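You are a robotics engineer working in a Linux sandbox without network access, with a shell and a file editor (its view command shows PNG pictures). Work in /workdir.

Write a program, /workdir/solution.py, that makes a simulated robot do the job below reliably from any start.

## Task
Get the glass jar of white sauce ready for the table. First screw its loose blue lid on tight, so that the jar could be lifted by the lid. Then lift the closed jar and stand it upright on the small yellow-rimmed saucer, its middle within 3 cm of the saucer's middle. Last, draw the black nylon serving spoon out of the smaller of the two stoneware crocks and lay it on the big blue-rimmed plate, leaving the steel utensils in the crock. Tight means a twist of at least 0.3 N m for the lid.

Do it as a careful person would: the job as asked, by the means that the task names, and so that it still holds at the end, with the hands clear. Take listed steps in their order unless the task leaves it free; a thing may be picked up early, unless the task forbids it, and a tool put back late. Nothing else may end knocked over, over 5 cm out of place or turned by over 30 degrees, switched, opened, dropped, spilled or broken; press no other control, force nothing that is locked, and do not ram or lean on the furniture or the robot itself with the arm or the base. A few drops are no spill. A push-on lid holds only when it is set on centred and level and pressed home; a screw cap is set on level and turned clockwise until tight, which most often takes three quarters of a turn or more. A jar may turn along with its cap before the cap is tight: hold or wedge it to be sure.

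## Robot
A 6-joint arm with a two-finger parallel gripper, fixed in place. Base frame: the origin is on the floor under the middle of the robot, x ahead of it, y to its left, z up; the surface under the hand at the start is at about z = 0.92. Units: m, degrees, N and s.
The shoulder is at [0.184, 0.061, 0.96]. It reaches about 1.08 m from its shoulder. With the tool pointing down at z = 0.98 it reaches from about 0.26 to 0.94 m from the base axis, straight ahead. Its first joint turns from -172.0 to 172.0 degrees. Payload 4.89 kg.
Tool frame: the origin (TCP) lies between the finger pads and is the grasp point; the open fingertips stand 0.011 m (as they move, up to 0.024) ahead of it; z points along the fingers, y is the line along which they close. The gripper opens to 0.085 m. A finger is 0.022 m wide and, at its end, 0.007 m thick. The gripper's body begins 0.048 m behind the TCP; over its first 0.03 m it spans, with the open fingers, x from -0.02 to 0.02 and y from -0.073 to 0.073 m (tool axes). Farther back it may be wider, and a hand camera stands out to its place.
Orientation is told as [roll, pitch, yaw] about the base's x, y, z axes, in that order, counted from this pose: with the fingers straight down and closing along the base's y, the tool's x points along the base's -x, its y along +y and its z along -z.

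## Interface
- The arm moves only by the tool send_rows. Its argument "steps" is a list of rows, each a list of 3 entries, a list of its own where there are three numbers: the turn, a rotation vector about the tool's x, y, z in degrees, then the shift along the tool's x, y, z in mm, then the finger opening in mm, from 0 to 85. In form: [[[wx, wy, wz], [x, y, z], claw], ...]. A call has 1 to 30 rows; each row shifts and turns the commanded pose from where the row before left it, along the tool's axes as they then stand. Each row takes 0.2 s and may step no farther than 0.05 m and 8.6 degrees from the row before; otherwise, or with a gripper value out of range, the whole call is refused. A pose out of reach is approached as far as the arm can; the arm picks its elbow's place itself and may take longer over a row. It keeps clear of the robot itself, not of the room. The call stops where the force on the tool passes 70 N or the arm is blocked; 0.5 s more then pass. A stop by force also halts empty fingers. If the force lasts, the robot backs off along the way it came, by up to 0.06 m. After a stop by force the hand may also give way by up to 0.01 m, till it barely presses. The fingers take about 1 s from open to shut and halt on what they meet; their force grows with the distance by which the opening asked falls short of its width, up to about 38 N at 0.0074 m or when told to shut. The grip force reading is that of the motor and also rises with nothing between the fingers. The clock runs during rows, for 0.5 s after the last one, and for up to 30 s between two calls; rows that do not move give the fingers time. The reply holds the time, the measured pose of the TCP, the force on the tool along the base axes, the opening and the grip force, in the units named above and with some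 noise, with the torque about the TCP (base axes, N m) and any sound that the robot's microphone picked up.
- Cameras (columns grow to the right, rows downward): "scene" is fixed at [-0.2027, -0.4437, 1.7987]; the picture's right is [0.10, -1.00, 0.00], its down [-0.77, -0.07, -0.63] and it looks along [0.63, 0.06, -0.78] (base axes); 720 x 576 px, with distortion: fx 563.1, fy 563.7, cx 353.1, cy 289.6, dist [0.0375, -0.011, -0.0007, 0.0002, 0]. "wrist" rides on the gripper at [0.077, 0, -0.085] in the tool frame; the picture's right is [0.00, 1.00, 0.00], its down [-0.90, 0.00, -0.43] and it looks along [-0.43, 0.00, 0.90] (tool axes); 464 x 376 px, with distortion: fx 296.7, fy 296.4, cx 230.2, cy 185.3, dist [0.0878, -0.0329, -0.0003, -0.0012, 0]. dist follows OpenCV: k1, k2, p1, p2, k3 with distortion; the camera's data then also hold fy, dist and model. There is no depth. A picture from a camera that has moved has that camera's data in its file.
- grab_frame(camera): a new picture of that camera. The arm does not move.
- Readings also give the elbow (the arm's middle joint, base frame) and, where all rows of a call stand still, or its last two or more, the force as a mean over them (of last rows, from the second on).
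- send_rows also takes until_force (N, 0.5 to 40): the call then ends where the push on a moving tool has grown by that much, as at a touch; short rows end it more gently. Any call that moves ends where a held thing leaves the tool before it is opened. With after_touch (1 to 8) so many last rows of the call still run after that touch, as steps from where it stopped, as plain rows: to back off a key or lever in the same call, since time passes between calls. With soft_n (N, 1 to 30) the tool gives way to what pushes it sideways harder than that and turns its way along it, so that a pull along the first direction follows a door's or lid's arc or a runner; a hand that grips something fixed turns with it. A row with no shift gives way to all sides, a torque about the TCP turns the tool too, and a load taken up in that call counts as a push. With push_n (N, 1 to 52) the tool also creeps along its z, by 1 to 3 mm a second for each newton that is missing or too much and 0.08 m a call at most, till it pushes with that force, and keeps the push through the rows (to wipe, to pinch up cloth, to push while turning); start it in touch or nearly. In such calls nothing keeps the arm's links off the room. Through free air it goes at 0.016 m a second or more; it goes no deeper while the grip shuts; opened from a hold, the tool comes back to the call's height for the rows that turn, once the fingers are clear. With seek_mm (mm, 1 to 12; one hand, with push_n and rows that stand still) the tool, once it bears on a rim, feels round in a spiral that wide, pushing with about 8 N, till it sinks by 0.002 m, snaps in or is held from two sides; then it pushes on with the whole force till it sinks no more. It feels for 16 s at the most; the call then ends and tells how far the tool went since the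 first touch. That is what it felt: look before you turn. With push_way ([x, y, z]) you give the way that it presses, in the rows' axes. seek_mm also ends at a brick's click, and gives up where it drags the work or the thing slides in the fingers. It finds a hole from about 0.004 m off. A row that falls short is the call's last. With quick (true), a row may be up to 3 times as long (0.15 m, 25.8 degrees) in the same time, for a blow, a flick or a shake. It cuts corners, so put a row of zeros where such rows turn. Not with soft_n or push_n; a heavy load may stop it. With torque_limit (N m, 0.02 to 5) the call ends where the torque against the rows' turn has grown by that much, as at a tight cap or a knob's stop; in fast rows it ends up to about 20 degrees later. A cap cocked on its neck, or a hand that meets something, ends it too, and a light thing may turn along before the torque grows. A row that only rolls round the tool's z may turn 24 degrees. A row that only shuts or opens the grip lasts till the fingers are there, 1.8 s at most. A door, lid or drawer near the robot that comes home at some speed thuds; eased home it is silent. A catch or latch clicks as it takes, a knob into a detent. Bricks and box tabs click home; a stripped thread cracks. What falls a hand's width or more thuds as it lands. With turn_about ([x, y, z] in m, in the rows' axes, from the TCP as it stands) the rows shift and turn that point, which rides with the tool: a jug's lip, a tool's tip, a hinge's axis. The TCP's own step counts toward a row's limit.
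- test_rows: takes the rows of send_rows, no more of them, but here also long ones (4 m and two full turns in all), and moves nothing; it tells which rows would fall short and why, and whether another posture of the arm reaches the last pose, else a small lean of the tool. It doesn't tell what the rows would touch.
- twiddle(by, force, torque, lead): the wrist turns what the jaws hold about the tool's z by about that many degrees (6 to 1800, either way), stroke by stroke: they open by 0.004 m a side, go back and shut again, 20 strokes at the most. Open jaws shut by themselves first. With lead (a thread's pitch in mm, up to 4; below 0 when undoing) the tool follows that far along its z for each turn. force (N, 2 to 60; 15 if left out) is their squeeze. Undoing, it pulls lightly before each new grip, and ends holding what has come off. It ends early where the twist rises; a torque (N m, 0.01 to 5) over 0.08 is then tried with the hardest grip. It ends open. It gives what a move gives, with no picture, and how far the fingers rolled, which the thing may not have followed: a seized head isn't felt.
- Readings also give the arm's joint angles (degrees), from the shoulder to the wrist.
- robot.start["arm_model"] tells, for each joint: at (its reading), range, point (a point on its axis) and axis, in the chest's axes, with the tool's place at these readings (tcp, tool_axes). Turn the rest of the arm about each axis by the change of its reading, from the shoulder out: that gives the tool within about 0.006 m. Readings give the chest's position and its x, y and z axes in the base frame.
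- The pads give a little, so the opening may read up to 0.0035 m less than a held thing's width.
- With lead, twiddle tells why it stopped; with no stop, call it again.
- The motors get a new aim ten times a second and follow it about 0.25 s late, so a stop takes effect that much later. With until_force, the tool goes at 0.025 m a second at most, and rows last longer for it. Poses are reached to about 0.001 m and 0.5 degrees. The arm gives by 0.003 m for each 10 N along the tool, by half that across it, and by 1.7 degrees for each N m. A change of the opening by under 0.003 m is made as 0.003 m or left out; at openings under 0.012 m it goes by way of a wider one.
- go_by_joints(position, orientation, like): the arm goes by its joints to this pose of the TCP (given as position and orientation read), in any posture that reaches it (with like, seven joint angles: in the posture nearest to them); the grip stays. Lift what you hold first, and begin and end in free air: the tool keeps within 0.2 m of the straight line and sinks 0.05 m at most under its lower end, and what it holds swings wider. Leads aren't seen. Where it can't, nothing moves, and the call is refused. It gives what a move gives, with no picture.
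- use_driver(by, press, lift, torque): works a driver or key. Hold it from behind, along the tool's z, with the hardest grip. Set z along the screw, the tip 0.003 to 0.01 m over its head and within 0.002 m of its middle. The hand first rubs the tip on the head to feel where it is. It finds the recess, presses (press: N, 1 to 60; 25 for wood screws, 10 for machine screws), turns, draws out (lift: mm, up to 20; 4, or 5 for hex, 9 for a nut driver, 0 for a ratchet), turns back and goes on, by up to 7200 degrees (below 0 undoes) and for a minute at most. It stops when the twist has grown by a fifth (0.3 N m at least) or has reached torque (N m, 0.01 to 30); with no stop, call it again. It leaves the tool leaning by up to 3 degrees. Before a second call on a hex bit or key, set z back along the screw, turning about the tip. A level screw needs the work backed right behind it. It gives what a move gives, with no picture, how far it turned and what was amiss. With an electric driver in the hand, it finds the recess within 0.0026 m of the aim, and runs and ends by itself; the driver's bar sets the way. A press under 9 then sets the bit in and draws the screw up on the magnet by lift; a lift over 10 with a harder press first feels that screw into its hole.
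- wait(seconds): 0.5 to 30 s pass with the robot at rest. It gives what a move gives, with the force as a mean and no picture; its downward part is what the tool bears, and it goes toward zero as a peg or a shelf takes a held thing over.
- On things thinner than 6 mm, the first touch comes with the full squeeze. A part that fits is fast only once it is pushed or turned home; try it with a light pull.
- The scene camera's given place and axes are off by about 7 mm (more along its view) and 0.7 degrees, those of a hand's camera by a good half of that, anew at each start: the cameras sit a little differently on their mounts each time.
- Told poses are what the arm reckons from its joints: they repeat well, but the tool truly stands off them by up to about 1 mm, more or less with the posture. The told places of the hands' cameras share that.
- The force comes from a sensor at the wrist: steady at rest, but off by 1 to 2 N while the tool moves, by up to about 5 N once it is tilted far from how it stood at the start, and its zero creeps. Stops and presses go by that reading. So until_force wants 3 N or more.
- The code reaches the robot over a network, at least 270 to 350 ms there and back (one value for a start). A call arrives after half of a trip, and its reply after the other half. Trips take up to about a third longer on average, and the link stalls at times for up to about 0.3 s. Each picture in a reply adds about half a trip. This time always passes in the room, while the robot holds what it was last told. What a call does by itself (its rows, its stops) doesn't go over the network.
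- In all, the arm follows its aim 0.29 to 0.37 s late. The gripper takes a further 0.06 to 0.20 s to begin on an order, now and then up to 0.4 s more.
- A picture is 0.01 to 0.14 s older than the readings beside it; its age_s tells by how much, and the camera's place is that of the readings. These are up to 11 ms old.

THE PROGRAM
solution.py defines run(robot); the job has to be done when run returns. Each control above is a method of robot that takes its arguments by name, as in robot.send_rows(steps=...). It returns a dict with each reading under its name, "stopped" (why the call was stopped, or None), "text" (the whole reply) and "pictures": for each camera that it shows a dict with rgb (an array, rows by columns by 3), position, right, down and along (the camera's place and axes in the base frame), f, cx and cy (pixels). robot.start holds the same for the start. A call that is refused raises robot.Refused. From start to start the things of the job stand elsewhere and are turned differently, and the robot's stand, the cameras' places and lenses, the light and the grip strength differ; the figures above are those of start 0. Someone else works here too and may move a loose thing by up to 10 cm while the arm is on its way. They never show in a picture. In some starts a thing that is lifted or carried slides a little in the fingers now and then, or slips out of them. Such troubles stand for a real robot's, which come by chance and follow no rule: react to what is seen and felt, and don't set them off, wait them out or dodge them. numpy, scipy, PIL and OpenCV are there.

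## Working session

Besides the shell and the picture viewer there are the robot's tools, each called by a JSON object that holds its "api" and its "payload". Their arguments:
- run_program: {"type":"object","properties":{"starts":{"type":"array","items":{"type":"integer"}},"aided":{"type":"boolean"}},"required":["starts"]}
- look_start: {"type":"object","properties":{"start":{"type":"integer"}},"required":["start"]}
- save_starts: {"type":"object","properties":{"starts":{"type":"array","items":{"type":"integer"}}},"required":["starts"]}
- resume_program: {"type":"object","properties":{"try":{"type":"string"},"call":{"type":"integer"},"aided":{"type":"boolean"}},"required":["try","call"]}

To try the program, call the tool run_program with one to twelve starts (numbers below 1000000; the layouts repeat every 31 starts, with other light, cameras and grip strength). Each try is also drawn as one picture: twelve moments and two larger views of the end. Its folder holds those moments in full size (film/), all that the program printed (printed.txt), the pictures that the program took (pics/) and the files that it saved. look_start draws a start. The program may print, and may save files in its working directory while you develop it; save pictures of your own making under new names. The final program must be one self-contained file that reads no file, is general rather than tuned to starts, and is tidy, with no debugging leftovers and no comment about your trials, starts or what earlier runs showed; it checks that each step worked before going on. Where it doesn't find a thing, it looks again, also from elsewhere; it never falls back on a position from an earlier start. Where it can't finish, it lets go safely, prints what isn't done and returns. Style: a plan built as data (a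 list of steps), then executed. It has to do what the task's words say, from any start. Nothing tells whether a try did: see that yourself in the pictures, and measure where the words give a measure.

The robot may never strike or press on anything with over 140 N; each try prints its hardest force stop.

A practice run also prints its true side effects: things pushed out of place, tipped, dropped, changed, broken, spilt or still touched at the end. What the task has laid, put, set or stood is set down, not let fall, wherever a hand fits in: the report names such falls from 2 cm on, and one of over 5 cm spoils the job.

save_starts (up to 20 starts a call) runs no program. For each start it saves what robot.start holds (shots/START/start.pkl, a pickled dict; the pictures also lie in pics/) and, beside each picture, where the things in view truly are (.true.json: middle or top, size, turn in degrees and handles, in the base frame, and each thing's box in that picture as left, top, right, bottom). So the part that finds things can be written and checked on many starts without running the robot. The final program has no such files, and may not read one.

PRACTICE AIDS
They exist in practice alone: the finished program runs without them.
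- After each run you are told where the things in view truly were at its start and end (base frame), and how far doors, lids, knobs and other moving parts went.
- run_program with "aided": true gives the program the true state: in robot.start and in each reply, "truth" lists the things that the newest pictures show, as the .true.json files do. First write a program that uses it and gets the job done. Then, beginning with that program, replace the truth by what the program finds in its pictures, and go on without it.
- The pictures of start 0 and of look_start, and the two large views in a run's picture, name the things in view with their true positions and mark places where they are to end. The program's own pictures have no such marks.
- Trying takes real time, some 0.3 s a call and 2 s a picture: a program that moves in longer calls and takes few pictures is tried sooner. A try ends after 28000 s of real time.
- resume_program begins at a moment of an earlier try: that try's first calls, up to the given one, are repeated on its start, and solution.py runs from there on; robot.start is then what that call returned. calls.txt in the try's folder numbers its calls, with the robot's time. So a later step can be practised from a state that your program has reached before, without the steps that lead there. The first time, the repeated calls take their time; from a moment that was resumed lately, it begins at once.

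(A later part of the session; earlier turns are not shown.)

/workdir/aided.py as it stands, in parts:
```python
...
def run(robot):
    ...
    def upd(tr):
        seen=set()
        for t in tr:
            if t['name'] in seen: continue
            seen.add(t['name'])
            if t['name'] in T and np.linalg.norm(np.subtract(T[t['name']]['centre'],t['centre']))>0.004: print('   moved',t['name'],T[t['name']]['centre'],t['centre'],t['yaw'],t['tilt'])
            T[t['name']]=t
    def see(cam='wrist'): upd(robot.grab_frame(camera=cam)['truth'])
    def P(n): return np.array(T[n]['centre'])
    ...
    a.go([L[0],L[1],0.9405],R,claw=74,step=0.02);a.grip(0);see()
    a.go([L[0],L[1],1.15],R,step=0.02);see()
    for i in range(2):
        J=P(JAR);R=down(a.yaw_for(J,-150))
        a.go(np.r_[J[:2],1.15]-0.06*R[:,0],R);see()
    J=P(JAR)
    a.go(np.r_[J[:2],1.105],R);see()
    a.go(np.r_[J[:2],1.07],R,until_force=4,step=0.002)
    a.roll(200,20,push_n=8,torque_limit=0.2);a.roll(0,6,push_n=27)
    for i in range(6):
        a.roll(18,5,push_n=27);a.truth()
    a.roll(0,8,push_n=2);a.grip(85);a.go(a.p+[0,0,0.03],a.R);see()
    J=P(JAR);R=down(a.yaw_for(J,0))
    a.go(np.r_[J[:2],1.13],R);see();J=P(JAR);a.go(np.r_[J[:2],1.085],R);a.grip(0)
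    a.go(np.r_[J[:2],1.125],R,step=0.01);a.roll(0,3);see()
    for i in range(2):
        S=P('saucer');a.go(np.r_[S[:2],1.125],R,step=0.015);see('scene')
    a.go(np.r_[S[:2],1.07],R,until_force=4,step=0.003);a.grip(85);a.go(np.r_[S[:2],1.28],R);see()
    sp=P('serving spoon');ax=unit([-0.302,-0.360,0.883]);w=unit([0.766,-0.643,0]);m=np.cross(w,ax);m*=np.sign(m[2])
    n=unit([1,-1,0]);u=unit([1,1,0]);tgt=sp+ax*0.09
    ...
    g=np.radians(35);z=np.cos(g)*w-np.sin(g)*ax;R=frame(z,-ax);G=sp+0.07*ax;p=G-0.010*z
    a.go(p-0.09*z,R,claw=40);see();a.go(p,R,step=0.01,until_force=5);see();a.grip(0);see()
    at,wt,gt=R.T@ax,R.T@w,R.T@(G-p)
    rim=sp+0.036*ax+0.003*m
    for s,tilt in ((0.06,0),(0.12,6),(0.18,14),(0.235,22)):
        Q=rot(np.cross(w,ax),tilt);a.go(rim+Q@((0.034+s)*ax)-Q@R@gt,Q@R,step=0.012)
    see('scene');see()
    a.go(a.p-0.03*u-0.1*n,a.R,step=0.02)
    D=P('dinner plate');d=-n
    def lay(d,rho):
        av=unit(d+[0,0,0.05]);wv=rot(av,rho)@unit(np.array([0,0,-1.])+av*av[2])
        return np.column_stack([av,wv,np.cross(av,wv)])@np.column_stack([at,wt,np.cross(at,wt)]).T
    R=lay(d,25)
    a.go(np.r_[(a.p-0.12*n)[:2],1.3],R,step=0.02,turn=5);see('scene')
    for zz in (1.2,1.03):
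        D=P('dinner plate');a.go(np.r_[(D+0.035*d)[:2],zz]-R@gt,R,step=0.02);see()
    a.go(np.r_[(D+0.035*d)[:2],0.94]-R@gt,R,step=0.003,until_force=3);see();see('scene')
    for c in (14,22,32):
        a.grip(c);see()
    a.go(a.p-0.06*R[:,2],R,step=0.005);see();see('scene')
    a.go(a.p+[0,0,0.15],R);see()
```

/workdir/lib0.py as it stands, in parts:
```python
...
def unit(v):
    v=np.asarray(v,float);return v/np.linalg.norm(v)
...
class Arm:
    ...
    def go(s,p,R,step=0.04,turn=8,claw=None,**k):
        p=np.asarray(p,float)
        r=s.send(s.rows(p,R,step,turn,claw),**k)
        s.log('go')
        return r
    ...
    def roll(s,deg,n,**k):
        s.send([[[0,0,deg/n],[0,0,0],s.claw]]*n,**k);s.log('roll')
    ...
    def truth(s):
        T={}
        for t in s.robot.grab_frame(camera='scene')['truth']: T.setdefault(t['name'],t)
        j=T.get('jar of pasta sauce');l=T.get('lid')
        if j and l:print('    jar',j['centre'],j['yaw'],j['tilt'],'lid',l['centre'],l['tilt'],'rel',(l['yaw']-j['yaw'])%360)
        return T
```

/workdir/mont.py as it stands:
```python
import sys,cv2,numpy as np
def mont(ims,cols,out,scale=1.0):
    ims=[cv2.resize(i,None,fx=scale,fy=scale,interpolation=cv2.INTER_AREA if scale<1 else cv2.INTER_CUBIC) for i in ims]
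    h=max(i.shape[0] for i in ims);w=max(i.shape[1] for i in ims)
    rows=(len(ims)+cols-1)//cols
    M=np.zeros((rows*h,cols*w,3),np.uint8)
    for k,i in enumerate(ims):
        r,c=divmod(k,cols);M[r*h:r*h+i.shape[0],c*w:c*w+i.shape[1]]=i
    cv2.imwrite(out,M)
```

{"api": "run_program", "payload": {"starts": [1], "aided": true}}

```text
start 1: the program ran to its end; ended at 151 s after 96 calls; force stops 0; side effects: nylon spoon was dropped, not set down; serving spoon was let fall 19 cm into its place; picture: runs/006_start1/film.png
truly, at the start (base frame, m): jar of pasta sauce middle [0.487, -0.445, 0.999], turned 16.0 degrees; saucer middle [0.231, -0.539, 0.929], turned -92.0 degrees; serving spoon middle [0.685, -0.696, 1.077], turned -130.0 degrees; dinner plate middle [0.669, -0.208, 0.932], turned 135.0 degrees; lid middle [0.351, -0.356, 0.927], turned 135.0 degrees
truly, at the end (base frame, m): jar of pasta sauce middle [0.229, -0.541, 1.006], turned -24.0 degrees; saucer middle [0.231, -0.539, 0.929], turned -92.0 degrees; serving spoon middle [0.59, -0.352, 0.924], turned 146.0 degrees; dinner plate middle [0.669, -0.208, 0.932], turned 135.0 degrees; spatula middle [0.855, -0.519, 1.07], turned 29.0 degrees; slotted turner middle [0.811, -0.578, 1.092], turned -152.0 degrees; slotted turner middle [0.671, -0.646, 1.073], turned 116.0 degrees; big stoneware crock middle [0.84, -0.55, 1.023], turned 135.0 degrees; serving spoon middle [0.716, -0.651, 1.064], turned 2.0 degrees
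.7 p [0.4234, -0.6776, 1.3321] o [67.1, -59.3, -103.8] F [0.3, -0.8, 1.8] T [0.18, 0.33, 0.12] w 0.0044 39.2 j7 13.9
go t 121.3 p [0.3377, -0.5921, 1.3005] o [28.6, 28.5, 151.1] F [-0.4, 0.9, 0.9] T [0.11, 0.03, 0.01] w 0.0044 39.2 j7 139.6
   moved serving spoon [0.564, -0.725, 1.274] [0.388, -0.649, 1.29] 134.0 65
go t 126.7 p [0.5575, -0.2944, 1.2334] o [28.8, 28.4, 151.7] F [-0.2, 0.7, 0.2] T [0.07, 0.04, 0.0] w 0.0044 39.3 j7 175.2 out of reach, approached as far as the arm can: row 20 (row 20: joint 6 at its end (1 is at the shoulder); short by 0.011 m and 1.0 degrees)
   moved serving spoon [0.388, -0.649, 1.29] [0.608, -0.351, 1.222] 134.0 65
go t 128.5 p [0.5628, -0.2876, 1.2178] o [28.9, 28.8, 152.3] F [-0.1, 1.2, -0.1] T [-0.01, 0.03, -0.01] w 0.0044 39.0 j7 175.5 out of reach, approached as far as the arm can: row 2 (row 2: joint 6 at its end (1 is at the shoulder); short by 0.02 m and 1.0 degrees)
   moved serving spoon [0.608, -0.351, 1.222] [0.614, -0.344, 1.208] 134.0 65
go t 140.0 p [0.5817, -0.2612, 1.1329] o [29.3, 28.4, 155.8] F [-0.3, 0.8, 0.3] T [0.08, 0.05, 0.0] w 0.0044 39.0 j7 175.2 out of reach, approached as far as the arm can: row 9 (row 9: joint 6 at its end (1 is at the shoulder); short by 0.004 m and 1.0 degrees)
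   moved serving spoon [0.614, -0.344, 1.208] [0.636, -0.314, 1.122] 138.0 64
   moved slotted turner [0.671, -0.646, 1.073] [0.811, -0.578, 1.092] -152.0 60
grip t 142.3 p [0.5817, -0.2612, 1.1327] o [29.3, 28.4, 155.8] F [-0.3, 0.6, 1.5] T [0.09, 0.02, 0.02] w 0.014 0.0 j7 175.2 mean force: [-0.29, 0.58, 0.85] heard: thud
   moved serving spoon [0.636, -0.314, 1.122] [0.59, -0.352, 0.924] 146.0 180
grip t 144.1 p [0.5817, -0.2612, 1.1326] o [29.3, 28.4, 155.8] F [-0.1, 0.4, 0.9] T [0.07, 0.02, 0.0] w 0.022 0.1 j7 175.2 mean force: [-0.32, 0.56, 1.06]
grip t 146.1 p [0.5817, -0.2612, 1.1326] o [29.3, 28.4, 155.8] F [-0.4, 0.5, 1.3] T [0.08, 0.0, 0.03] w 0.032 0.0 j7 175.2 mean force: [-0.31, 0.58, 1.09]
go t 148.0 p [0.5811, -0.259, 1.137] o [29.3, 28.4, 155.8] F [-0.3, 0.4, 0.4] T [0.01, -0.01, 0.01] w 0.032 0.1 j7 175.4 out of reach, approached as far as the arm can: row 2 (row 2: joint 6 at its end (1 is at the shoulder); short by 0.005 m and 1.0 degrees)
go t 150.3 p [0.5789, -0.2614, 1.1747] o [29.2, 28.4, 155.8] F [-0.5, 0.6, 0.8] T [0.03, -0.04, 0.02] w 0.032 0.1 j7 175.0 out of reach, approached as far as the arm can: row 2 (row 2: joint 6 at its end (1 is at the shoulder); short by 0.038 m and 2.0 degrees)
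```

```bash
cd /workdir; D=$(ls -d runs/* | tail -1); cat $D/printed.txt | cut -c1-170 | sed -n '17,60p'; python3 -c "
from mont import *
import glob
f=sorted(glob.glob('$D/pics/*wrist.png'))
mont([cv2.imread(x) for x in f[-15:]],5,'v/a.png',0.8)"
```

```text
roll t 37.7 p [0.4879, -0.4447, 1.0897] o [-0.2, -0.1, -108.7] F [0.8, 0.2, 6.8] T [0.09, 0.07, 0.07] w 0.06 41.0 j7 50.2
roll t 39.9 p [0.4879, -0.4446, 1.0895] o [0.1, -0.4, -108.9] F [0.6, 2.3, 25.0] T [0.09, 0.23, -0.07] w 0.06 41.0 j7 50.4 mean force: [0.43, 2.17, 23.39]
roll t 41.8 p [0.4881, -0.4445, 1.089] o [0.3, -0.3, -126.4] F [0.0, 2.7, 26.7] T [0.12, 0.09, 0.05] w 0.06 41.2 j7 67.9
    jar [0.488, -0.445, 0.999] 12.0 0 lid [0.488, -0.445, 1.075] 0 rel 65.0
roll t 44.2 p [0.4881, -0.4446, 1.0887] o [0.5, -0.3, -144.5] F [2.0, 1.1, 26.4] T [0.1, 0.09, 0.06] w 0.0596 40.5 j7 86.0
    jar [0.488, -0.445, 0.999] 12.0 0 lid [0.488, -0.445, 1.075] 0 rel 48.0
roll t 46.6 p [0.488, -0.4447, 1.0885] o [0.5, 0.1, -162.3] F [1.3, 0.4, 26.4] T [0.07, 0.02, 0.22] w 0.0596 40.8 j7 103.7
    jar [0.488, -0.445, 0.999] 12.0 0 lid [0.488, -0.445, 1.075] 0 rel 30.0
roll t 49.1 p [0.4876, -0.4452, 1.0872] o [0.6, 0.3, -179.9] F [0.9, -1.2, 25.5] T [0.25, 0.02, 0.37] w 0.0596 40.6 j7 121.2
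    jar [0.487, -0.445, 0.999] 8.0 0 lid [0.487, -0.445, 1.075] 0 rel 18.0
roll t 51.6 p [0.4876, -0.4452, 1.085] o [0.4, 0.5, 162.0] F [1.7, -0.3, 26.0] T [0.1, 0.0, 0.43] w 0.0596 40.4 j7 139.3
    jar [0.487, -0.445, 0.999] -7.0 0 lid [0.487, -0.445, 1.075] 0 rel 16.0
roll t 54.0 p [0.4878, -0.445, 1.0827] o [0.3, 0.6, 144.1] F [0.5, -0.5, 24.0] T [0.13, 0.08, 0.35] w 0.0596 39.9 j7 157.3
    jar [0.488, -0.445, 0.999] -23.0 0 lid [0.488, -0.445, 1.075] 0 rel 15.0
roll t 57.1 p [0.4876, -0.4451, 1.0828] o [0.1, 0.4, 143.4] F [0.3, -0.4, 2.6] T [-0.08, -0.09, 0.01] w 0.0596 39.7 j7 157.9 mean force: [0.76, -0.75, 4.73]
grip t 58.7 p [0.4869, -0.4446, 1.0816] o [0.1, -0.1, 143.4] F [0.7, -0.3, -0.6] T [0.06, 0.1, 0.0] w 0.0852 0.0 j7 157.9 mean force: [0.49, -0.2, 0.12]
go t 59.8 p [0.4871, -0.4445, 1.1113] o [0.1, -0.1, 143.4] F [0.1, 0.3, -1.2] T [-0.03, 0.01, -0.02] w 0.0852 0.0 j7 157.9
   moved lid [0.487, -0.444, 1.091] [0.487, -0.445, 1.075] -9.0 0
go t 65.2 p [0.4871, -0.4445, 1.1295] o [0.1, 0.0, -58.5] F [-0.3, -0.4, -0.6] T [0.07, -0.04, -0.01] w 0.0852 0.0 j7 -0.2
go t 67.1 p [0.4872, -0.4446, 1.0855] o [0.1, 0.0, -58.6] F [0.6, -0.4, 0.0] T [0.06, 0.1, 0.0] w 0.0852 0.1 j7 -0.1
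grip t 69.4 p [0.4873, -0.4449, 1.0853] o [0.1, 0.0, -58.7] F [0.5, -0.7, 0.1] T [0.09, 0.07, -0.03] w 0.06 41.7 j7 0.0 mean force: [0.6, -0.56, 0.31]
go t 71.2 p [0.4871, -0.4451, 1.1248] o [0.1, 0.0, -58.6] F [1.0, -0.6, -6.5] T [0.09, 0.13, -0.01] w 0.06 40.7 j7 -0.1
roll t 72.7 p [0.4871, -0.4451, 1.1248] o [0.1, 0.0, -58.6] F [1.2, -0.7, -6.4] T [0.1, 0.16, -0.01] w 0.06 40.9 j7 -0.1 mean force: [1.09, -0.51, -6.53]
   moved jar of pasta sauce [0.487, -0.445, 0.999] [0.487, -0.445, 1.038] -24.0 0
   moved lid [0.487, -0.445, 1.075] [0.487, -0.445, 1.114] -8.0 0
go t 77.9 p [0.2303, -0.539, 1.1254] o [-0.2, -0.1, -58.6] F [0.6, -0.5, -7.0] T [0.08, 0.08, 0.0] w 0.06 41.4 j7 -27.5
   moved jar of pasta sauce [0.487, -0.445, 1.038] [0.229, -0.54, 1.039] -24.0 1
   moved lid [0.487, -0.445, 1.114] [0.23, -0.539, 1.115] -8.0 1
go t 79.5 p [0.231, -0.5384, 1.1255] o [-0.2, -0.1, -58.6] F [0.6, -0.3, -7.3] T [0.06, 0.07, -0.01] w 0.06 41.5 j7 -27.4
go t 83.5 p [0.2309, -0.5394, 1.0934] o [-0.2, -0.1, -58.6] F [1.3, -0.2, -6.0] T [0.05, 0.18, 0.0] w 0.06 41.6 j7 -27.4 stopped in row 13: the force on the tool changed 
grip t 85.0 p [0.2303, -0.539, 1.0934] o [0.3, 0.0, -58.6] F [1.2, -0.6, -0.8] T [0.09, 0.17, 0.0] w 0.0852 0.0 j7 -27.7 mean force: [1.22, -0.39, -1.83]
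go t 87.0 p [0.2323, -0.5384, 1.2795] o [-0.2, 0.1, -58.7] F [0.5, 0.2, -1.2] T [-0.02, 0.08, -0.01] w 0.0852 0.0 j7 -27.2
   moved jar of pasta sauce [0.23, -0.539, 1.039] [0.229, -0.541, 1.006] -24.0 0
   moved lid [0.231, -0.539, 1.114] [0.229, -0.541, 1.082] -8.0 0
go t 90.0 p [0.5308, -0.6355, 1.2436] o [-0.4, -45.9, -36.4] F [0.8, 0.1, 1.3] T [0.06, 0.17, -0.03] w 0.0852 0.1 j7 -25.0
go t 92.5 p [0.4753, -0.7199, 1.2462] o [0.1, -48.2, -3.1] F [0.6, -1.6, 0.6] T [0.12, 0.12, 0.22] w 0.0852 0.0 j7 -73.7
go t 95.1 p [0.5841, -0.6881, 1.1891] o [42.9, -46.4, -73.6] F [0.9, -1.0, 1.1] T [0.1, 0.18, 0.16] w 0.04 0.0 j7 0.7
go t 100.1 p [0.6555, -0.7176, 1.1441] o [42.9, -46.3, -73.9] F [-0.2, -1.3, 2.1] T [0.15, 0.23, 0.21] w 0.04 0.0 j7 5.1
grip t 102.5 p [0.6554, -0.7176, 1.1442] o [42.1, -46.8, -73.4] F [0.2, -1.0, 2.2] T [-0.17, 0.41, 0.2] w 0.0044 38.9 j7 4.7 mean force: [-0.14, -0.99, 2.07]
go t 105.0 p [0.6395, -0.7388, 1.198] o [43.7, -45.9, -74.5] F [0.2, -0.9, 1.5] T [0.1, 0.29, 0.14] w 0.0044 39.4 j7 4.2
go t 107.1 p [0.6088, -0.7481, 1.2489] o [47.6, -50.4, -80.1] F [0.0, -1.0, 0.7] T [0.11, 0.21, 0.18] w 0.0044 39.0 j7 6.7
go t 109.3 p [0.5651, -0.7434, 1.2971] o [55.9, -55.7, -90.8] F [0.1, -0.5, 1.0] T [0.1, 0.24, 0.11] w 0.0044 39.3 j7 11.9
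go t 111.6 p [0.5152, -0.7268, 1.3325] o [67.0, -59.3, -103.7] F [-0.2, -0.8, 1.8] T [0.17, 0.33, 0.16] w 0.0044 39.5 j7 17.5
   moved serving spoon [0.684, -0.697, 1.077] [0.564, -0.725, 1.274] -169.0 60
```

View /workdir/v/a.png

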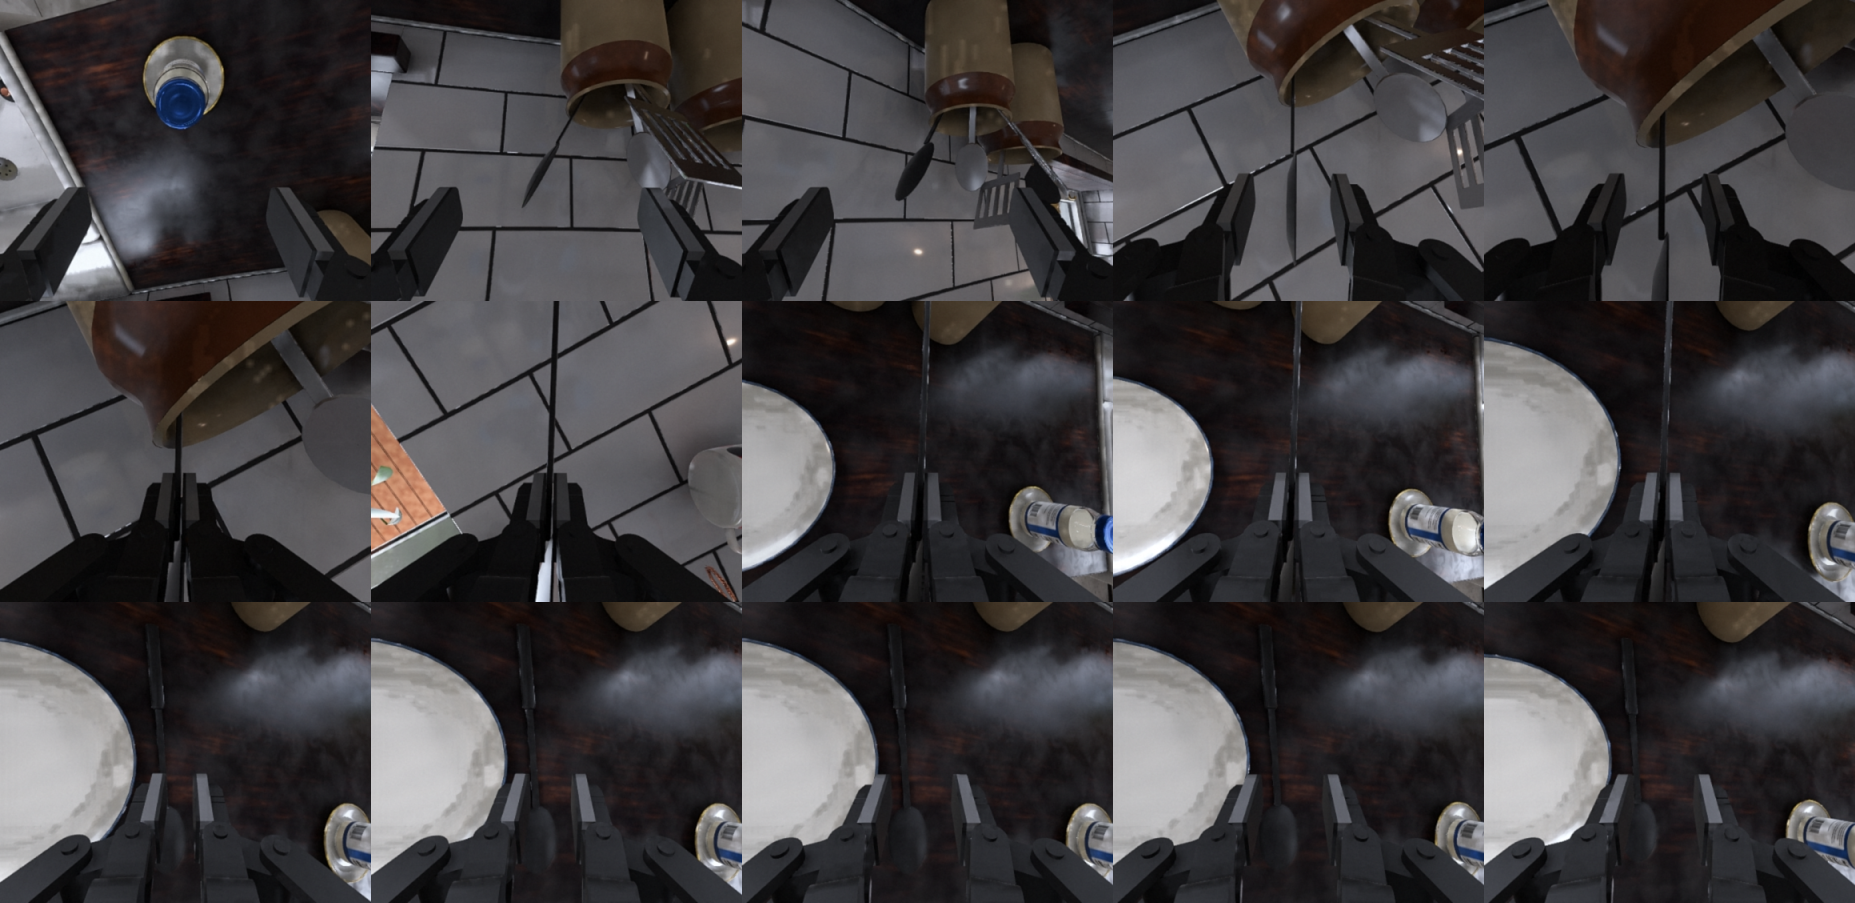

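```bash
cd /workdir; python3 - <<'E'
s=open('aided.py').read()
s=s.replace("D=P('dinner plate');d=-n","D=P('dinner plate');d=unit(u+0.3*n)")
s=s.replace("a.go(np.r_[(a.p-0.12*n)[:2],1.3],R,step=0.02,turn=5);see('scene')","a.go(np.r_[(a.p-0.2*n)[:2],1.3],lay(unit(n-0.5*u),25),step=0.02,turn=5);a.go(np.r_[(a.p+0.15*u)[:2],1.22],R,step=0.02,turn=5);see('scene')")
s=s.replace("for zz in (1.2,1.03)","for zz in (1.15,1.03)")
s=s.replace("    for c in (14,22,32):","    if a.p[2]>1.0: return\n    for c in (14,22,32):")
s=s.replace("for i in range(6):\n        a.roll(18,5,push_n=27);a.truth()","for i in range(6):\n        a.roll(15,5,push_n=30)\n    a.truth()").replace("a.roll(0,6,push_n=27)","a.roll(0,6,push_n=30)")
s=s.replace("if t['name'] in seen: continue","if t['name'] in seen or t['name'] not in ('lid','saucer','dinner plate','serving spoon','jar of pasta sauce'): continue")
open('aided.py','w').write(s)
E
cat lib0.py aided.py > solution.py
```

```text
(no output)
```

{"api": "run_program", "payload": {"starts": [0,2,3,5,8,9], "aided": true}}

```text
start 0: the program ran to its end; ended at 151 s after 89 calls; force stops 0; side effects: none; picture: runs/007_start0/film.png
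truly, at the start (base frame, m): jar of pasta sauce middle [0.452, -0.564, 0.999], turned 55.0 degrees; saucer middle [0.288, -0.747, 0.929], turned -70.0 degrees; serving spoon middle [0.614, -0.696, 1.077], turned -130.0 degrees; dinner plate middle [0.471, -0.221, 0.932], turned -176.0 degrees
truly, at the end (base frame, m): jar of pasta sauce middle [0.287, -0.748, 1.006], turned 32.0 degrees; saucer middle [0.288, -0.747, 0.929], turned -70.0 degrees; serving spoon middle [0.458, -0.233, 0.948], turned 24.0 degrees; dinner plate middle [0.471, -0.221, 0.932], turned -176.0 degrees; spatula middle [0.785, -0.52, 1.069], turned 29.0 degrees; slotted turner middle [0.741, -0.578, 1.092], turned -152.0 degrees; big stoneware crock middle [0.769, -0.55, 1.023], turned 135.0 degrees
truly, parts that move: sink-side top drawer slides from 0 (shut) to 420 (open) mm: 0 at the start, 0 to 0 on the way, 0 at the end
.4, -18.6, 5.5] T [-0.68, -0.13, -0.02] w 0.0044 34.1 j7 -35.2 out of reach, approached as far as the arm can: row 17 (row 17: joint 3 at its end (1 is at the shoulder); short by 0.004 m and 3.0 degrees) the upper arm leant on something, up to 28 N
go t 125.5 p [0.3455, -0.4611, 1.221] o [29.0, 27.2, 39.4] F [-1.2, -0.6, -1.4] T [0.06, -0.15, -0.04] w 0.0032 33.2 j7 -85.3 the upper arm leant on something, up to 34 N hardest press of base, trunk or arm so far: 33 N
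   moved serving spoon [0.493, -0.725, 1.274] [0.288, -0.475, 1.197] 17.0 65
go t 130.1 p [0.5071, -0.2039, 1.1578] o [28.9, 28.8, 44.4] F [-0.3, -0.4, -1.1] T [0.05, -0.06, -0.03] w 0.0032 32.9 j7 -63.0 hardest press of base, trunk or arm so far: 33 N
   moved serving spoon [0.288, -0.475, 1.197] [0.45, -0.224, 1.135] 23.0 65
go t 133.1 p [0.5082, -0.2049, 1.0376] o [28.7, 28.4, 44.3] F [-0.3, -0.9, -1.2] T [0.11, -0.04, -0.03] w 0.0032 32.5 j7 -63.2 hardest press of base, trunk or arm so far: 33 N
   moved serving spoon [0.45, -0.224, 1.135] [0.452, -0.225, 1.014] 23.0 65
go t 137.6 p [0.5087, -0.2053, 0.9968] o [28.7, 28.7, 44.6] F [-0.5, -1.0, -1.6] T [0.12, -0.03, -0.09] w 0.0032 33.0 j7 -63.3 hardest press of base, trunk or arm so far: 33 N stopped in row 16: the force on the tool changed by as much as was asked; the commanded pose now lies on the row's line, as far along as the tool got
   moved serving spoon [0.452, -0.225, 1.014] [0.452, -0.226, 0.975] 24.0 65
grip t 139.9 p [0.5087, -0.2053, 0.997] o [28.7, 28.7, 44.6] F [-0.6, -1.1, -0.9] T [0.11, -0.01, -0.09] w 0.014 0.0 j7 -63.2 mean force: [-0.56, -1.0, -1.08] hardest press of base, trunk or arm so far: 33 N
   moved serving spoon [0.452, -0.226, 0.975] [0.458, -0.233, 0.948] 24.0 0
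grip t 142.1 p [0.5087, -0.2053, 0.9969] o [28.7, 28.7, 44.6] F [-0.5, -1.0, -0.9] T [0.11, 0.01, -0.08] w 0.022 0.0 j7 -63.2 mean force: [-0.58, -1.04, -0.88] hardest press of base, trunk or arm so far: 33 N
grip t 144.0 p [0.5087, -0.2053, 0.9969] o [28.8, 28.7, 44.6] F [-0.6, -0.9, -0.8] T [0.09, -0.01, -0.06] w 0.032 0.1 j7 -63.2 mean force: [-0.63, -1.03, -0.88] hardest press of base, trunk or arm so far: 33 N
go t 148.0 p [0.5463, -0.2079, 1.0428] o [28.7, 28.7, 44.6] F [-0.7, -0.7, -1.1] T [0.08, 0.02, -0.05] w 0.032 0.1 j7 -62.0 hardest press of base, trunk or arm so far: 33 N
go t 150.8 p [0.5455, -0.2087, 1.194] o [28.2, 28.2, 43.9] F [-0.5, -0.6, -0.7] T [0.06, 0.0, -0.05] w 0.032 0.1 j7 -62.0 hardest press of base, trunk or arm so far: 33 N

start 2: the program ran to its end; ended at 137 s after 92 calls; force stops 0; side effects: none; picture: runs/007_start2/film.png
truly, at the start (base frame, m): jar of pasta sauce middle [0.401, -0.542, 0.999], turned -15.0 degrees; saucer middle [0.162, -0.757, 0.93], turned 136.0 degrees; serving spoon middle [0.649, -0.661, 1.077], turned -130.0 degrees; dinner plate middle [0.508, -0.233, 0.932], turned -21.0 degrees; lid middle [0.156, -0.48, 0.927], turned 135.0 degrees
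truly, at the end (base frame, m): jar of pasta sauce middle [0.398, -0.543, 0.999], turned -21.0 degrees; saucer middle [0.162, -0.757, 0.93], turned 136.0 degrees; serving spoon middle [0.649, -0.661, 1.077], turned -130.0 degrees; dinner plate middle [0.508, -0.233, 0.932], turned -21.0 degrees; spatula middle [0.82, -0.484, 1.07], turned 29.0 degrees; big stoneware crock middle [0.805, -0.515, 1.023], turned 135.0 degrees; slotted turner middle [0.779, -0.547, 1.092], turned -149.0 degrees; slotted turner middle [0.635, -0.611, 1.073], turned 117.0 degrees; serving spoon middle [0.683, -0.62, 1.064], turned -1.0 degrees; small stoneware crock middle [0.659, -0.631, 1.016], turned 135.0 degrees
truly, parts that move: blind cord pull turns from -1 (shut) to 40 (open) degrees: 0 at the start, 0 to 0 on the way, 0 at the end
.7, -39.1] F [0.3, -0.1, 2.2] T [0.12, 0.19, -0.03] w 0.0 21.3 j7 154.7 out of reach, approached as far as the arm can: row 1 (row 1: joint 3, 4 at its end (1 is at the shoulder); short by 0.011 m and 3.0 degrees)
go t 106.1 p [0.4964, -0.5986, 1.2387] o [3.2, -46.7, -39.1] F [0.8, -0.2, 2.3] T [0.13, 0.25, -0.05] w 0.0 21.2 j7 154.5 out of reach, approached as far as the arm can: row 1 (row 1: joint 3, 4 at its end (1 is at the shoulder); short by 0.015 m and 0.0 degrees)
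go t 107.4 p [0.494, -0.5964, 1.239] o [3.7, -45.8, -40.0] F [0.9, -0.8, 2.3] T [0.2, 0.24, -0.01] w 0.0 20.9 j7 154.9 out of reach, approached as far as the arm can: row 1 (row 1: joint 3, 4 at its end (1 is at the shoulder); short by 0.01 m and 4.0 degrees)
go t 108.6 p [0.4946, -0.5949, 1.2381] o [3.7, -45.8, -39.5] F [0.9, -0.8, 1.8] T [0.17, 0.21, 0.0] w 0.0 21.0 j7 154.3 out of reach, approached as far as the arm can: row 1 (row 1: joint 3, 4 at its end (1 is at the shoulder); short by 0.006 m and 4.0 degrees)
go t 110.3 p [0.4955, -0.5835, 1.2351] o [2.2, -43.6, -36.4] F [0.0, -0.4, 1.6] T [0.1, 0.12, 0.01] w 0.0 21.3 j7 151.7 out of reach, approached as far as the arm can: row 1 (row 1: joint 3 at its end (1 is at the shoulder); short by 0.008 m and 3.0 degrees)
go t 116.0 p [0.5442, -0.2164, 1.0384] o [28.9, 28.6, 44.2] F [0.2, 0.6, -3.1] T [-0.04, 0.32, 0.05] w 0.0 20.5 j7 117.6
go t 123.7 p [0.5467, -0.2181, 0.952] o [28.9, 28.5, 44.6] F [1.0, 1.3, -2.4] T [-0.07, 0.41, 0.1] w 0.0 20.4 j7 117.2 stopped in row 30: the force on the tool changed by as much as was asked; the commanded pose now lies on the row's line, as far along as the tool got
grip t 126.3 p [0.5464, -0.218, 0.9534] o [28.9, 28.5, 44.7] F [0.4, 1.8, 0.1] T [-0.12, 0.43, 0.15] w 0.0143 0.1 j7 117.2 mean force: [0.34, 1.44, -0.52]
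grip t 128.2 p [0.5462, -0.2179, 0.9534] o [28.5, 28.7, 44.5] F [0.1, 1.2, -0.5] T [-0.05, 0.47, 0.09] w 0.0231 0.0 j7 117.5 mean force: [0.0, 1.49, -0.39]
grip t 130.2 p [0.5459, -0.2177, 0.9534] o [28.6, 28.8, 44.6] F [-0.5, 1.1, -0.7] T [-0.04, 0.45, 0.08] w 0.0333 0.0 j7 117.5 mean force: [-0.37, 1.46, -0.59]
go t 134.1 p [0.5845, -0.2204, 0.998] o [28.3, 28.3, 43.9] F [0.6, 1.0, -3.4] T [-0.07, 0.38, 0.07] w 0.032 0.0 j7 118.7
go t 136.6 p [0.5839, -0.2205, 1.0637] o [28.6, 28.3, 44.1] F [0.5, 0.8, -3.8] T [-0.06, 0.42, 0.07] w 0.032 0.1 j7 118.6 out of reach, approached as far as the arm can: row 2 (row 2: joint 3 at its end (1 is at the shoulder); short by 0.01 m and 0.0 degrees)

start 3: the program ran to its end; ended at 153 s after 89 calls; force stops 0; side effects: none; picture: runs/007_start3/film.png
truly, at the start (base frame, m): jar of pasta sauce middle [0.333, -0.466, 0.999], turned -122.0 degrees; saucer middle [0.132, -0.674, 0.929], turned 73.0 degrees; serving spoon middle [0.614, -0.626, 1.077], turned -130.0 degrees; dinner plate middle [0.518, -0.199, 0.932], turned 51.0 degrees; lid middle [0.225, -0.341, 0.927], turned 135.0 degrees
truly, at the end (base frame, m): jar of pasta sauce middle [0.132, -0.673, 1.006], turned 134.0 degrees; saucer middle [0.132, -0.674, 0.929], turned 73.0 degrees; serving spoon middle [0.494, -0.208, 0.948], turned 29.0 degrees; dinner plate middle [0.518, -0.199, 0.932], turned 51.0 degrees; spatula middle [0.785, -0.449, 1.07], turned 29.0 degrees; slotted turner middle [0.742, -0.509, 1.092], turned -151.0 degrees; big stoneware crock middle [0.769, -0.479, 1.023], turned 135.0 degrees; slotted turner middle [0.6, -0.575, 1.073], turned 116.0 degrees; serving spoon middle [0.646, -0.582, 1.064],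 turned 1.0 degrees; small stoneware crock middle [0.624, -0.595, 1.016], turned 135.0 degrees; coral pattern mug middle [0.864, -0.411, 1.473], turned -134.0 degrees
truly, parts that move: sink-side top drawer slides from 0 (shut) to 420 (open) mm: 0 at the start, 0 to 0 on the way, 0 at the end; hot tap turns from 0 (shut) to 80 (open) degrees: 0 at the start, 0 to 0 on the way, 0 at the end
[47.6, -50.6, -80.3] F [-1.9, 1.3, -2.4] T [-0.15, -0.19, -0.04] w 0.0045 20.0 j7 3.6
go t 110.4 p [0.4946, -0.6736, 1.297] o [56.3, -55.6, -90.8] F [-0.7, 1.5, -3.1] T [-0.18, -0.19, -0.12] w 0.0045 20.3 j7 9.0
go t 112.6 p [0.4439, -0.6567, 1.3318] o [66.9, -59.2, -104.0] F [-0.7, 1.5, -3.1] T [-0.16, -0.15, -0.1] w 0.0045 20.9 j7 15.2
   moved serving spoon [0.613, -0.626, 1.077] [0.493, -0.656, 1.273] -170.0 61
go t 115.8 p [0.3522, -0.6066, 1.3322] o [66.9, -59.1, -104.0] F [-0.8, 1.5, -2.4] T [-0.12, -0.09, -0.1] w 0.0045 20.7 j7 9.2
go t 120.8 p [0.21, -0.4665, 1.3006] o [28.2, 27.7, -55.1] F [-1.0, -4.8, -2.9] T [-0.09, -0.14, 0.23] w 0.0045 20.5 j7 -32.4 the upper arm leant on something, up to 11 N
go t 125.8 p [0.3171, -0.3595, 1.2204] o [29.7, 27.7, 44.1] F [1.4, -0.3, -2.0] T [0.09, 0.17, -0.01] w 0.0027 19.5 j7 -85.6 the upper arm leant on something, up to 13 N
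   moved serving spoon [0.493, -0.655, 1.273] [0.255, -0.37, 1.177] 19.0 64
go t 130.5 p [0.5544, -0.1824, 1.1565] o [28.5, 28.8, 44.4] F [3.0, -0.3, -1.2] T [0.05, 0.28, 0.01] w 0.0027 19.0 j7 -59.9
   moved serving spoon [0.255, -0.37, 1.177] [0.492, -0.195, 1.113] 20.0 65
go t 133.3 p [0.5548, -0.1828, 1.0376] o [28.5, 28.8, 44.4] F [2.8, -0.1, -1.2] T [0.05, 0.26, 0.03] w 0.0027 18.9 j7 -59.9
   moved serving spoon [0.492, -0.195, 1.113] [0.493, -0.196, 0.995] 20.0 65
go t 138.7 p [0.5547, -0.1832, 0.9828] o [29.0, 28.5, 43.9] F [2.3, 0.4, -0.3] T [-0.01, 0.36, 0.0] w 0.0032 20.0 j7 -59.9 stopped in row 21: the force on the tool changed by as much as was asked; the commanded pose now lies on the row's line, as far along as the tool got
   moved serving spoon [0.493, -0.196, 0.995] [0.491, -0.204, 0.958] 26.0 63
grip t 141.1 p [0.5546, -0.1832, 0.9829] o [29.0, 28.5, 44.5] F [2.3, -0.1, -1.4] T [0.04, 0.34, 0.04] w 0.014 0.0 j7 -60.2 mean force: [2.2, 0.11, -1.18]
   moved serving spoon [0.491, -0.204, 0.959] [0.494, -0.208, 0.948] 29.0 0
grip t 143.4 p [0.5546, -0.1832, 0.9829] o [29.0, 28.5, 44.5] F [2.3, 0.1, -1.1] T [0.03, 0.32, 0.05] w 0.022 0.1 j7 -60.2 mean force: [2.13, -0.03, -1.21]
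grip t 145.5 p [0.5546, -0.1832, 0.9829] o [29.0, 28.5, 44.5] F [2.4, 0.1, -1.3] T [0.02, 0.34, 0.06] w 0.032 0.1 j7 -60.2 mean force: [2.13, -0.04, -1.2]
go t 149.4 p [0.5923, -0.1869, 1.0292] o [29.0, 28.5, 44.5] F [2.3, -0.8, -1.8] T [0.11, 0.36, -0.04] w 0.032 0.0 j7 -59.2
go t 152.3 p [0.592, -0.1862, 1.1792] o [28.4, 28.6, 44.2] F [2.0, -0.1, -1.9] T [0.04, 0.36, 0.01] w 0.032 0.0 j7 -58.9

start 5: the program ran to its end; ended at 148 s after 89 calls; force stops 0; side effects: none; picture: runs/007_start5/film.png
truly, at the start (base frame, m): jar of pasta sauce middle [0.485, -0.597, 0.999], turned 127.0 degrees; saucer middle [0.236, -0.683, 0.929], turned 176.0 degrees; serving spoon middle [0.685, -0.696, 1.077], turned -130.0 degrees; dinner plate middle [0.591, -0.27, 0.932], turned -164.0 degrees; lid middle [0.257, -0.45, 0.927], turned 135.0 degrees
truly, at the end (base frame, m): jar of pasta sauce middle [0.238, -0.684, 1.006], turned 51.0 degrees; serving spoon middle [0.562, -0.286, 0.948], turned 32.0 degrees; dinner plate middle [0.591, -0.27, 0.932], turned -164.0 degrees; spatula middle [0.855, -0.519, 1.07], turned 29.0 degrees; big stoneware crock middle [0.84, -0.55, 1.023], turned 135.0 degrees; slotted turner middle [0.814, -0.582, 1.092], turned -150.0 degrees; serving spoon middle [0.718, -0.655, 1.064], turned -1.0 degrees; small stoneware crock middle [0.694, -0.666, 1.016], turned 135.0 degrees
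13] w 0.004 24.9 j7 17.2
   moved serving spoon [0.684, -0.696, 1.078] [0.562, -0.727, 1.274] -170.0 63
go t 114.4 p [0.4227, -0.6768, 1.3319] o [66.5, -59.4, -103.4] F [1.6, -1.7, -3.8] T [-0.17, -0.25, 0.03] w 0.004 24.1 j7 13.5
go t 118.7 p [0.3097, -0.5621, 1.3045] o [30.1, 9.2, -60.3] F [-1.1, 0.2, -0.8] T [-0.09, -0.09, -0.08] w 0.004 25.1 j7 -29.4 out of reach, approached as far as the arm can: row 17 (row 17: joint 3 at its end (1 is at the shoulder); short by 0.009 m and 5.0 degrees)
go t 119.9 p [0.3111, -0.5592, 1.3018] o [29.7, 9.3, -58.1] F [-1.1, -0.4, -2.0] T [0.05, -0.16, -0.04] w 0.004 24.1 j7 -30.9 out of reach, approached as far as the arm can: row 1 (row 1: joint 3 at its end (1 is at the shoulder); short by 0.003 m and 3.0 degrees)
   moved serving spoon [0.562, -0.727, 1.274] [0.3, -0.494, 1.268] -77.0 57
go t 126.2 p [0.6293, -0.2535, 1.1572] o [29.0, 28.7, 44.6] F [0.8, 0.3, -0.7] T [0.0, -0.02, 0.07] w 0.004 24.6 j7 -61.8
   moved serving spoon [0.3, -0.494, 1.268] [0.563, -0.284, 1.145] 28.0 61
go t 128.8 p [0.6283, -0.2545, 1.038] o [28.6, 28.5, 44.2] F [0.2, 0.4, -0.2] T [-0.02, -0.13, 0.1] w 0.004 25.1 j7 -61.8
   moved serving spoon [0.563, -0.284, 1.145] [0.562, -0.285, 1.025] 27.0 61
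go t 135.3 p [0.628, -0.2542, 0.9689] o [28.8, 29.1, 44.3] F [0.0, 0.5, 1.0] T [-0.08, -0.09, 0.13] w 0.004 24.5 j7 -61.4 stopped in row 26: the force on the tool changed by as much as was asked; the commanded pose now lies on the row's line, as far along as the tool got
   moved serving spoon [0.562, -0.285, 1.025] [0.562, -0.285, 0.957] 28.0 61
grip t 137.6 p [0.6285, -0.2536, 0.9689] o [28.4, 28.5, 44.2] F [0.9, 0.4, 0.3] T [-0.04, 0.04, 0.11] w 0.014 0.0 j7 -61.7 mean force: [0.68, 0.45, 0.41]
   moved serving spoon [0.562, -0.285, 0.957] [0.562, -0.286, 0.948] 32.0 0
grip t 139.4 p [0.6285, -0.2536, 0.9689] o [28.4, 28.5, 44.2] F [0.9, 0.6, 0.5] T [-0.06, 0.01, 0.12] w 0.022 0.1 j7 -61.7 mean force: [0.86, 0.5, 0.53]
grip t 141.2 p [0.6285, -0.2536, 0.9689] o [28.4, 28.5, 44.2] F [0.8, 0.4, 0.6] T [-0.04, 0.0, 0.1] w 0.032 0.0 j7 -61.7 mean force: [0.87, 0.46, 0.52]
go t 145.1 p [0.6662, -0.257, 1.0151] o [28.8, 28.6, 44.4] F [0.3, 0.1, -0.2] T [-0.02, 0.0, 0.06] w 0.032 0.1 j7 -60.8
go t 147.5 p [0.6656, -0.2572, 1.1104] o [28.5, 28.4, 44.3] F [0.4, -0.1, 0.3] T [0.03, -0.03, 0.05] w 0.032 0.1 j7 -60.9 out of reach, approached as far as the arm can: row 3 (row 3: joint 3 at its end (1 is at the shoulder); short by 0.018 m and 0.0 degrees)

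start 8: the program ran to its end; ended at 154 s after 89 calls; force stops 0; side effects: none; picture: runs/007_start8/film.png
truly, at the start (base frame, m): jar of pasta sauce middle [0.317, -0.489, 0.999], turned 5.0 degrees; saucer middle [0.048, -0.564, 0.929], turned -95.0 degrees; serving spoon middle [0.614, -0.626, 1.077], turned -130.0 degrees; dinner plate middle [0.576, -0.16, 0.932], turned 135.0 degrees; lid middle [0.257, -0.308, 0.927], turned 135.0 degrees; slotted turner middle [0.6, -0.576, 1.073], turned 117.0 degrees; slotted turner middle [0.743, -0.512, 1.092], turned -149.0 degrees; serving spoon middle [0.647, -0.585, 1.064], turned -1.0 degrees; spatula middle [0.784, -0.449, 1.07], turned 29.0 degrees; poppy mug middle [0.753, -0.52, 1.473], turned -133.0 degrees
truly, at the end (base frame, m): jar of pasta sauce middle [0.066, -0.562, 1.009], turned -81.0 degrees; saucer middle [0.049, -0.564, 0.929], turned -95.0 degrees; serving spoon middle [0.554, -0.17, 0.948], turned 30.0 degrees; dinner plate middle [0.576, -0.16, 0.932], turned 135.0 degrees; slotted turner middle [0.741, -0.508, 1.092], turned -151.0 degrees; big stoneware crock middle [0.769, -0.479, 1.023], turned 135.0 degrees; serving spoon middle [0.646, -0.582, 1.064], turned 1.0 degrees
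.4, -80.3] F [-0.1, 0.8, -0.6] T [-0.06, 0.01, -0.09] w 0.0044 19.0 j7 3.6
go t 110.8 p [0.4944, -0.6729, 1.2967] o [55.9, -55.2, -90.7] F [0.2, 0.2, -0.7] T [-0.02, 0.01, -0.05] w 0.0044 19.3 j7 8.9
go t 112.9 p [0.4449, -0.6558, 1.3322] o [67.1, -59.9, -103.8] F [0.5, -0.1, -0.6] T [0.01, 0.02, -0.03] w 0.0044 18.5 j7 14.8
   moved serving spoon [0.613, -0.627, 1.077] [0.492, -0.656, 1.273] -170.0 62
go t 116.1 p [0.3525, -0.6069, 1.3325] o [67.0, -59.9, -103.7] F [0.7, 0.0, -0.1] T [0.05, 0.1, -0.07] w 0.0044 18.6 j7 8.8
go t 121.0 p [0.2123, -0.4664, 1.3005] o [28.6, 27.9, -55.3] F [-0.9, -2.8, -0.4] T [-0.53, -0.08, 0.08] w 0.0044 18.7 j7 -32.2 the upper arm leant on something, up to 17 N
go t 126.0 p [0.3181, -0.3586, 1.2205] o [29.3, 27.8, 44.1] F [-0.5, -1.8, -1.3] T [0.22, -0.07, -0.17] w 0.0028 17.7 j7 -85.6 the upper arm leant on something, up to 11 N
   moved serving spoon [0.492, -0.656, 1.273] [0.255, -0.371, 1.18] 18.0 64
go t 131.3 p [0.6121, -0.1425, 1.1556] o [29.1, 29.0, 44.5] F [0.0, -2.0, -1.4] T [0.23, -0.01, -0.19] w 0.0028 17.2 j7 -55.7
   moved serving spoon [0.255, -0.371, 1.18] [0.549, -0.157, 1.116] 19.0 64
go t 133.9 p [0.6133, -0.1443, 1.0378] o [28.5, 28.4, 44.2] F [0.0, -1.9, -1.2] T [0.21, -0.02, -0.18] w 0.0028 17.1 j7 -56.0
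   moved serving spoon [0.549, -0.157, 1.116] [0.551, -0.158, 0.998] 19.0 65
go t 139.7 p [0.6142, -0.1441, 0.9807] o [28.7, 28.7, 44.2] F [0.5, -1.3, -0.3] T [0.15, 0.29, -0.21] w 0.0032 17.6 j7 -55.7 stopped in row 22: the force on the tool changed by as much as was asked; the commanded pose now lies on the row's line, as far along as the tool got
   moved serving spoon [0.551, -0.158, 0.998] [0.551, -0.167, 0.959] 27.0 64
grip t 142.6 p [0.6142, -0.1442, 0.9808] o [28.7, 28.7, 44.2] F [0.4, -1.8, -0.9] T [0.2, 0.11, -0.16] w 0.014 0.2 j7 -55.7 mean force: [0.47, -1.72, -0.61]
   moved serving spoon [0.551, -0.167, 0.959] [0.554, -0.17, 0.948] 30.0 0
grip t 144.7 p [0.6142, -0.1442, 0.9808] o [28.7, 28.7, 44.2] F [0.5, -1.9, -0.8] T [0.22, 0.13, -0.18] w 0.022 0.1 j7 -55.7 mean force: [0.5, -1.8, -0.66]
grip t 146.5 p [0.6142, -0.1442, 0.9808] o [28.7, 28.7, 44.2] F [0.6, -1.9, -0.7] T [0.21, 0.12, -0.16] w 0.032 0.1 j7 -55.7 mean force: [0.53, -1.79, -0.66]
go t 150.3 p [0.6521, -0.1473, 1.027] o [28.7, 28.7, 44.2] F [-0.5, -1.7, -1.3] T [0.19, 0.05, -0.18] w 0.032 0.0 j7 -55.0
go t 153.2 p [0.6521, -0.1478, 1.1775] o [28.5, 28.0, 44.6] F [0.1, -1.4, -1.6] T [0.16, 0.14, -0.12] w 0.032 0.1 j7 -55.8

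start 9: the program ran to its end; ended at 160 s after 89 calls; force stops 0; side effects: none; picture: runs/007_start9/film.png
truly, at the start (base frame, m): jar of pasta sauce middle [0.508, -0.392, 0.999], turned 2.0 degrees; saucer middle [0.095, -0.531, 0.929], turned -87.0 degrees; serving spoon middle [0.649, -0.661, 1.077], turned -130.0 degrees; dinner plate middle [0.61, -0.197, 0.932], turned 135.0 degrees; lid middle [0.291, -0.345, 0.927], turned 135.0 degrees
truly, at the end (base frame, m): jar of pasta sauce middle [0.508, -0.395, 0.999], turned -24.0 degrees; saucer middle [0.095, -0.531, 0.929], turned -87.0 degrees; serving spoon middle [0.63, -0.186, 0.945], turned 21.0 degrees; dinner plate middle [0.61, -0.197, 0.932], turned 135.0 degrees; lid middle [0.508, -0.395, 1.075], turned 12.0 degrees; big stoneware crock middle [0.805, -0.515, 1.023], turned 135.0 degrees; slotted turner middle [0.777, -0.544, 1.092], turned -151.0 degrees
truly, parts that move: sink-side top drawer slides from 0 (shut) to 420 (open) mm: 0 at the start, 0 to 0 on the way, 0 at the end
); short by 0.004 m and 3.0 degrees) the upper arm leant on something, up to 48 N hardest press of base, trunk or arm so far: 43 N
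go t 131.9 p [0.3553, -0.3934, 1.2223] o [30.9, 27.1, 45.0] F [-0.1, -0.2, -0.9] T [0.0, -0.01, -0.05] w 0.0027 37.4 j7 -84.9 the upper arm leant on something, up to 30 N hardest press of base, trunk or arm so far: 43 N
   moved serving spoon [0.525, -0.686, 1.271] [0.328, -0.39, 1.189] 18.0 63
go t 137.1 p [0.6465, -0.1805, 1.1554] o [28.8, 28.8, 44.4] F [-0.2, -0.4, -0.8] T [0.03, -0.02, -0.05] w 0.0027 37.1 j7 -57.1 hardest press of base, trunk or arm so far: 43 N
   moved serving spoon [0.328, -0.39, 1.189] [0.619, -0.179, 1.122] 19.0 65
go t 139.8 p [0.6475, -0.1817, 1.0387] o [28.5, 28.9, 44.3] F [0.1, -0.6, -0.6] T [0.01, 0.19, 0.0] w 0.0027 36.7 j7 -56.9 hardest press of base, trunk or arm so far: 43 N
   moved serving spoon [0.619, -0.179, 1.122] [0.62, -0.18, 1.006] 19.0 65
go t 145.3 p [0.6471, -0.1806, 0.9828] o [28.9, 28.6, 44.3] F [0.2, 0.1, -0.2] T [0.01, 0.2, -0.08] w 0.0036 37.3 j7 -57.1 hardest press of base, trunk or arm so far: 43 N stopped in row 21: the force on the tool changed by as much as was asked; the commanded pose now lies on the row's line, as far along as the tool got
   moved serving spoon [0.62, -0.18, 1.006] [0.618, -0.18, 0.957] 21.0 60
grip t 148.4 p [0.647, -0.1807, 0.983] o [28.9, 28.6, 44.3] F [0.2, -0.1, -0.4] T [0.04, 0.11, -0.04] w 0.0141 0.1 j7 -57.1 mean force: [0.19, -0.18, -0.54] hardest press of base, trunk or arm so far: 43 N
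   moved serving spoon [0.617, -0.18, 0.957] [0.63, -0.186, 0.945] 21.0 1
grip t 150.5 p [0.647, -0.1807, 0.983] o [28.9, 28.6, 44.3] F [0.1, -0.2, -0.5] T [0.04, 0.12, -0.04] w 0.0219 0.1 j7 -57.1 mean force: [0.24, -0.28, -0.55] hardest press of base, trunk or arm so far: 43 N
grip t 152.4 p [0.647, -0.1807, 0.983] o [28.9, 28.6, 44.3] F [0.4, -0.3, -0.5] T [0.06, 0.14, -0.04] w 0.0321 0.0 j7 -57.1 mean force: [0.21, -0.28, -0.51] hardest press of base, trunk or arm so far: 43 N
go t 156.2 p [0.6852, -0.1844, 1.0292] o [28.3, 28.4, 44.0] F [-0.5, -0.4, -1.1] T [0.05, 0.06, -0.05] w 0.0321 0.0 j7 -56.4 hardest press of base, trunk or arm so far: 43 N
go t 158.9 p [0.6845, -0.1845, 1.1127] o [28.5, 28.4, 44.2] F [0.0, -0.5, -0.4] T [0.05, 0.07, -0.05] w 0.0321 0.1 j7 -56.5 out of reach, approached as far as the arm can: row 3 (row 3: joint 3 at its end (1 is at the shoulder); short by 0.029 m and 0.0 degrees) hardest press of base, trunk or arm so far: 43 N
```

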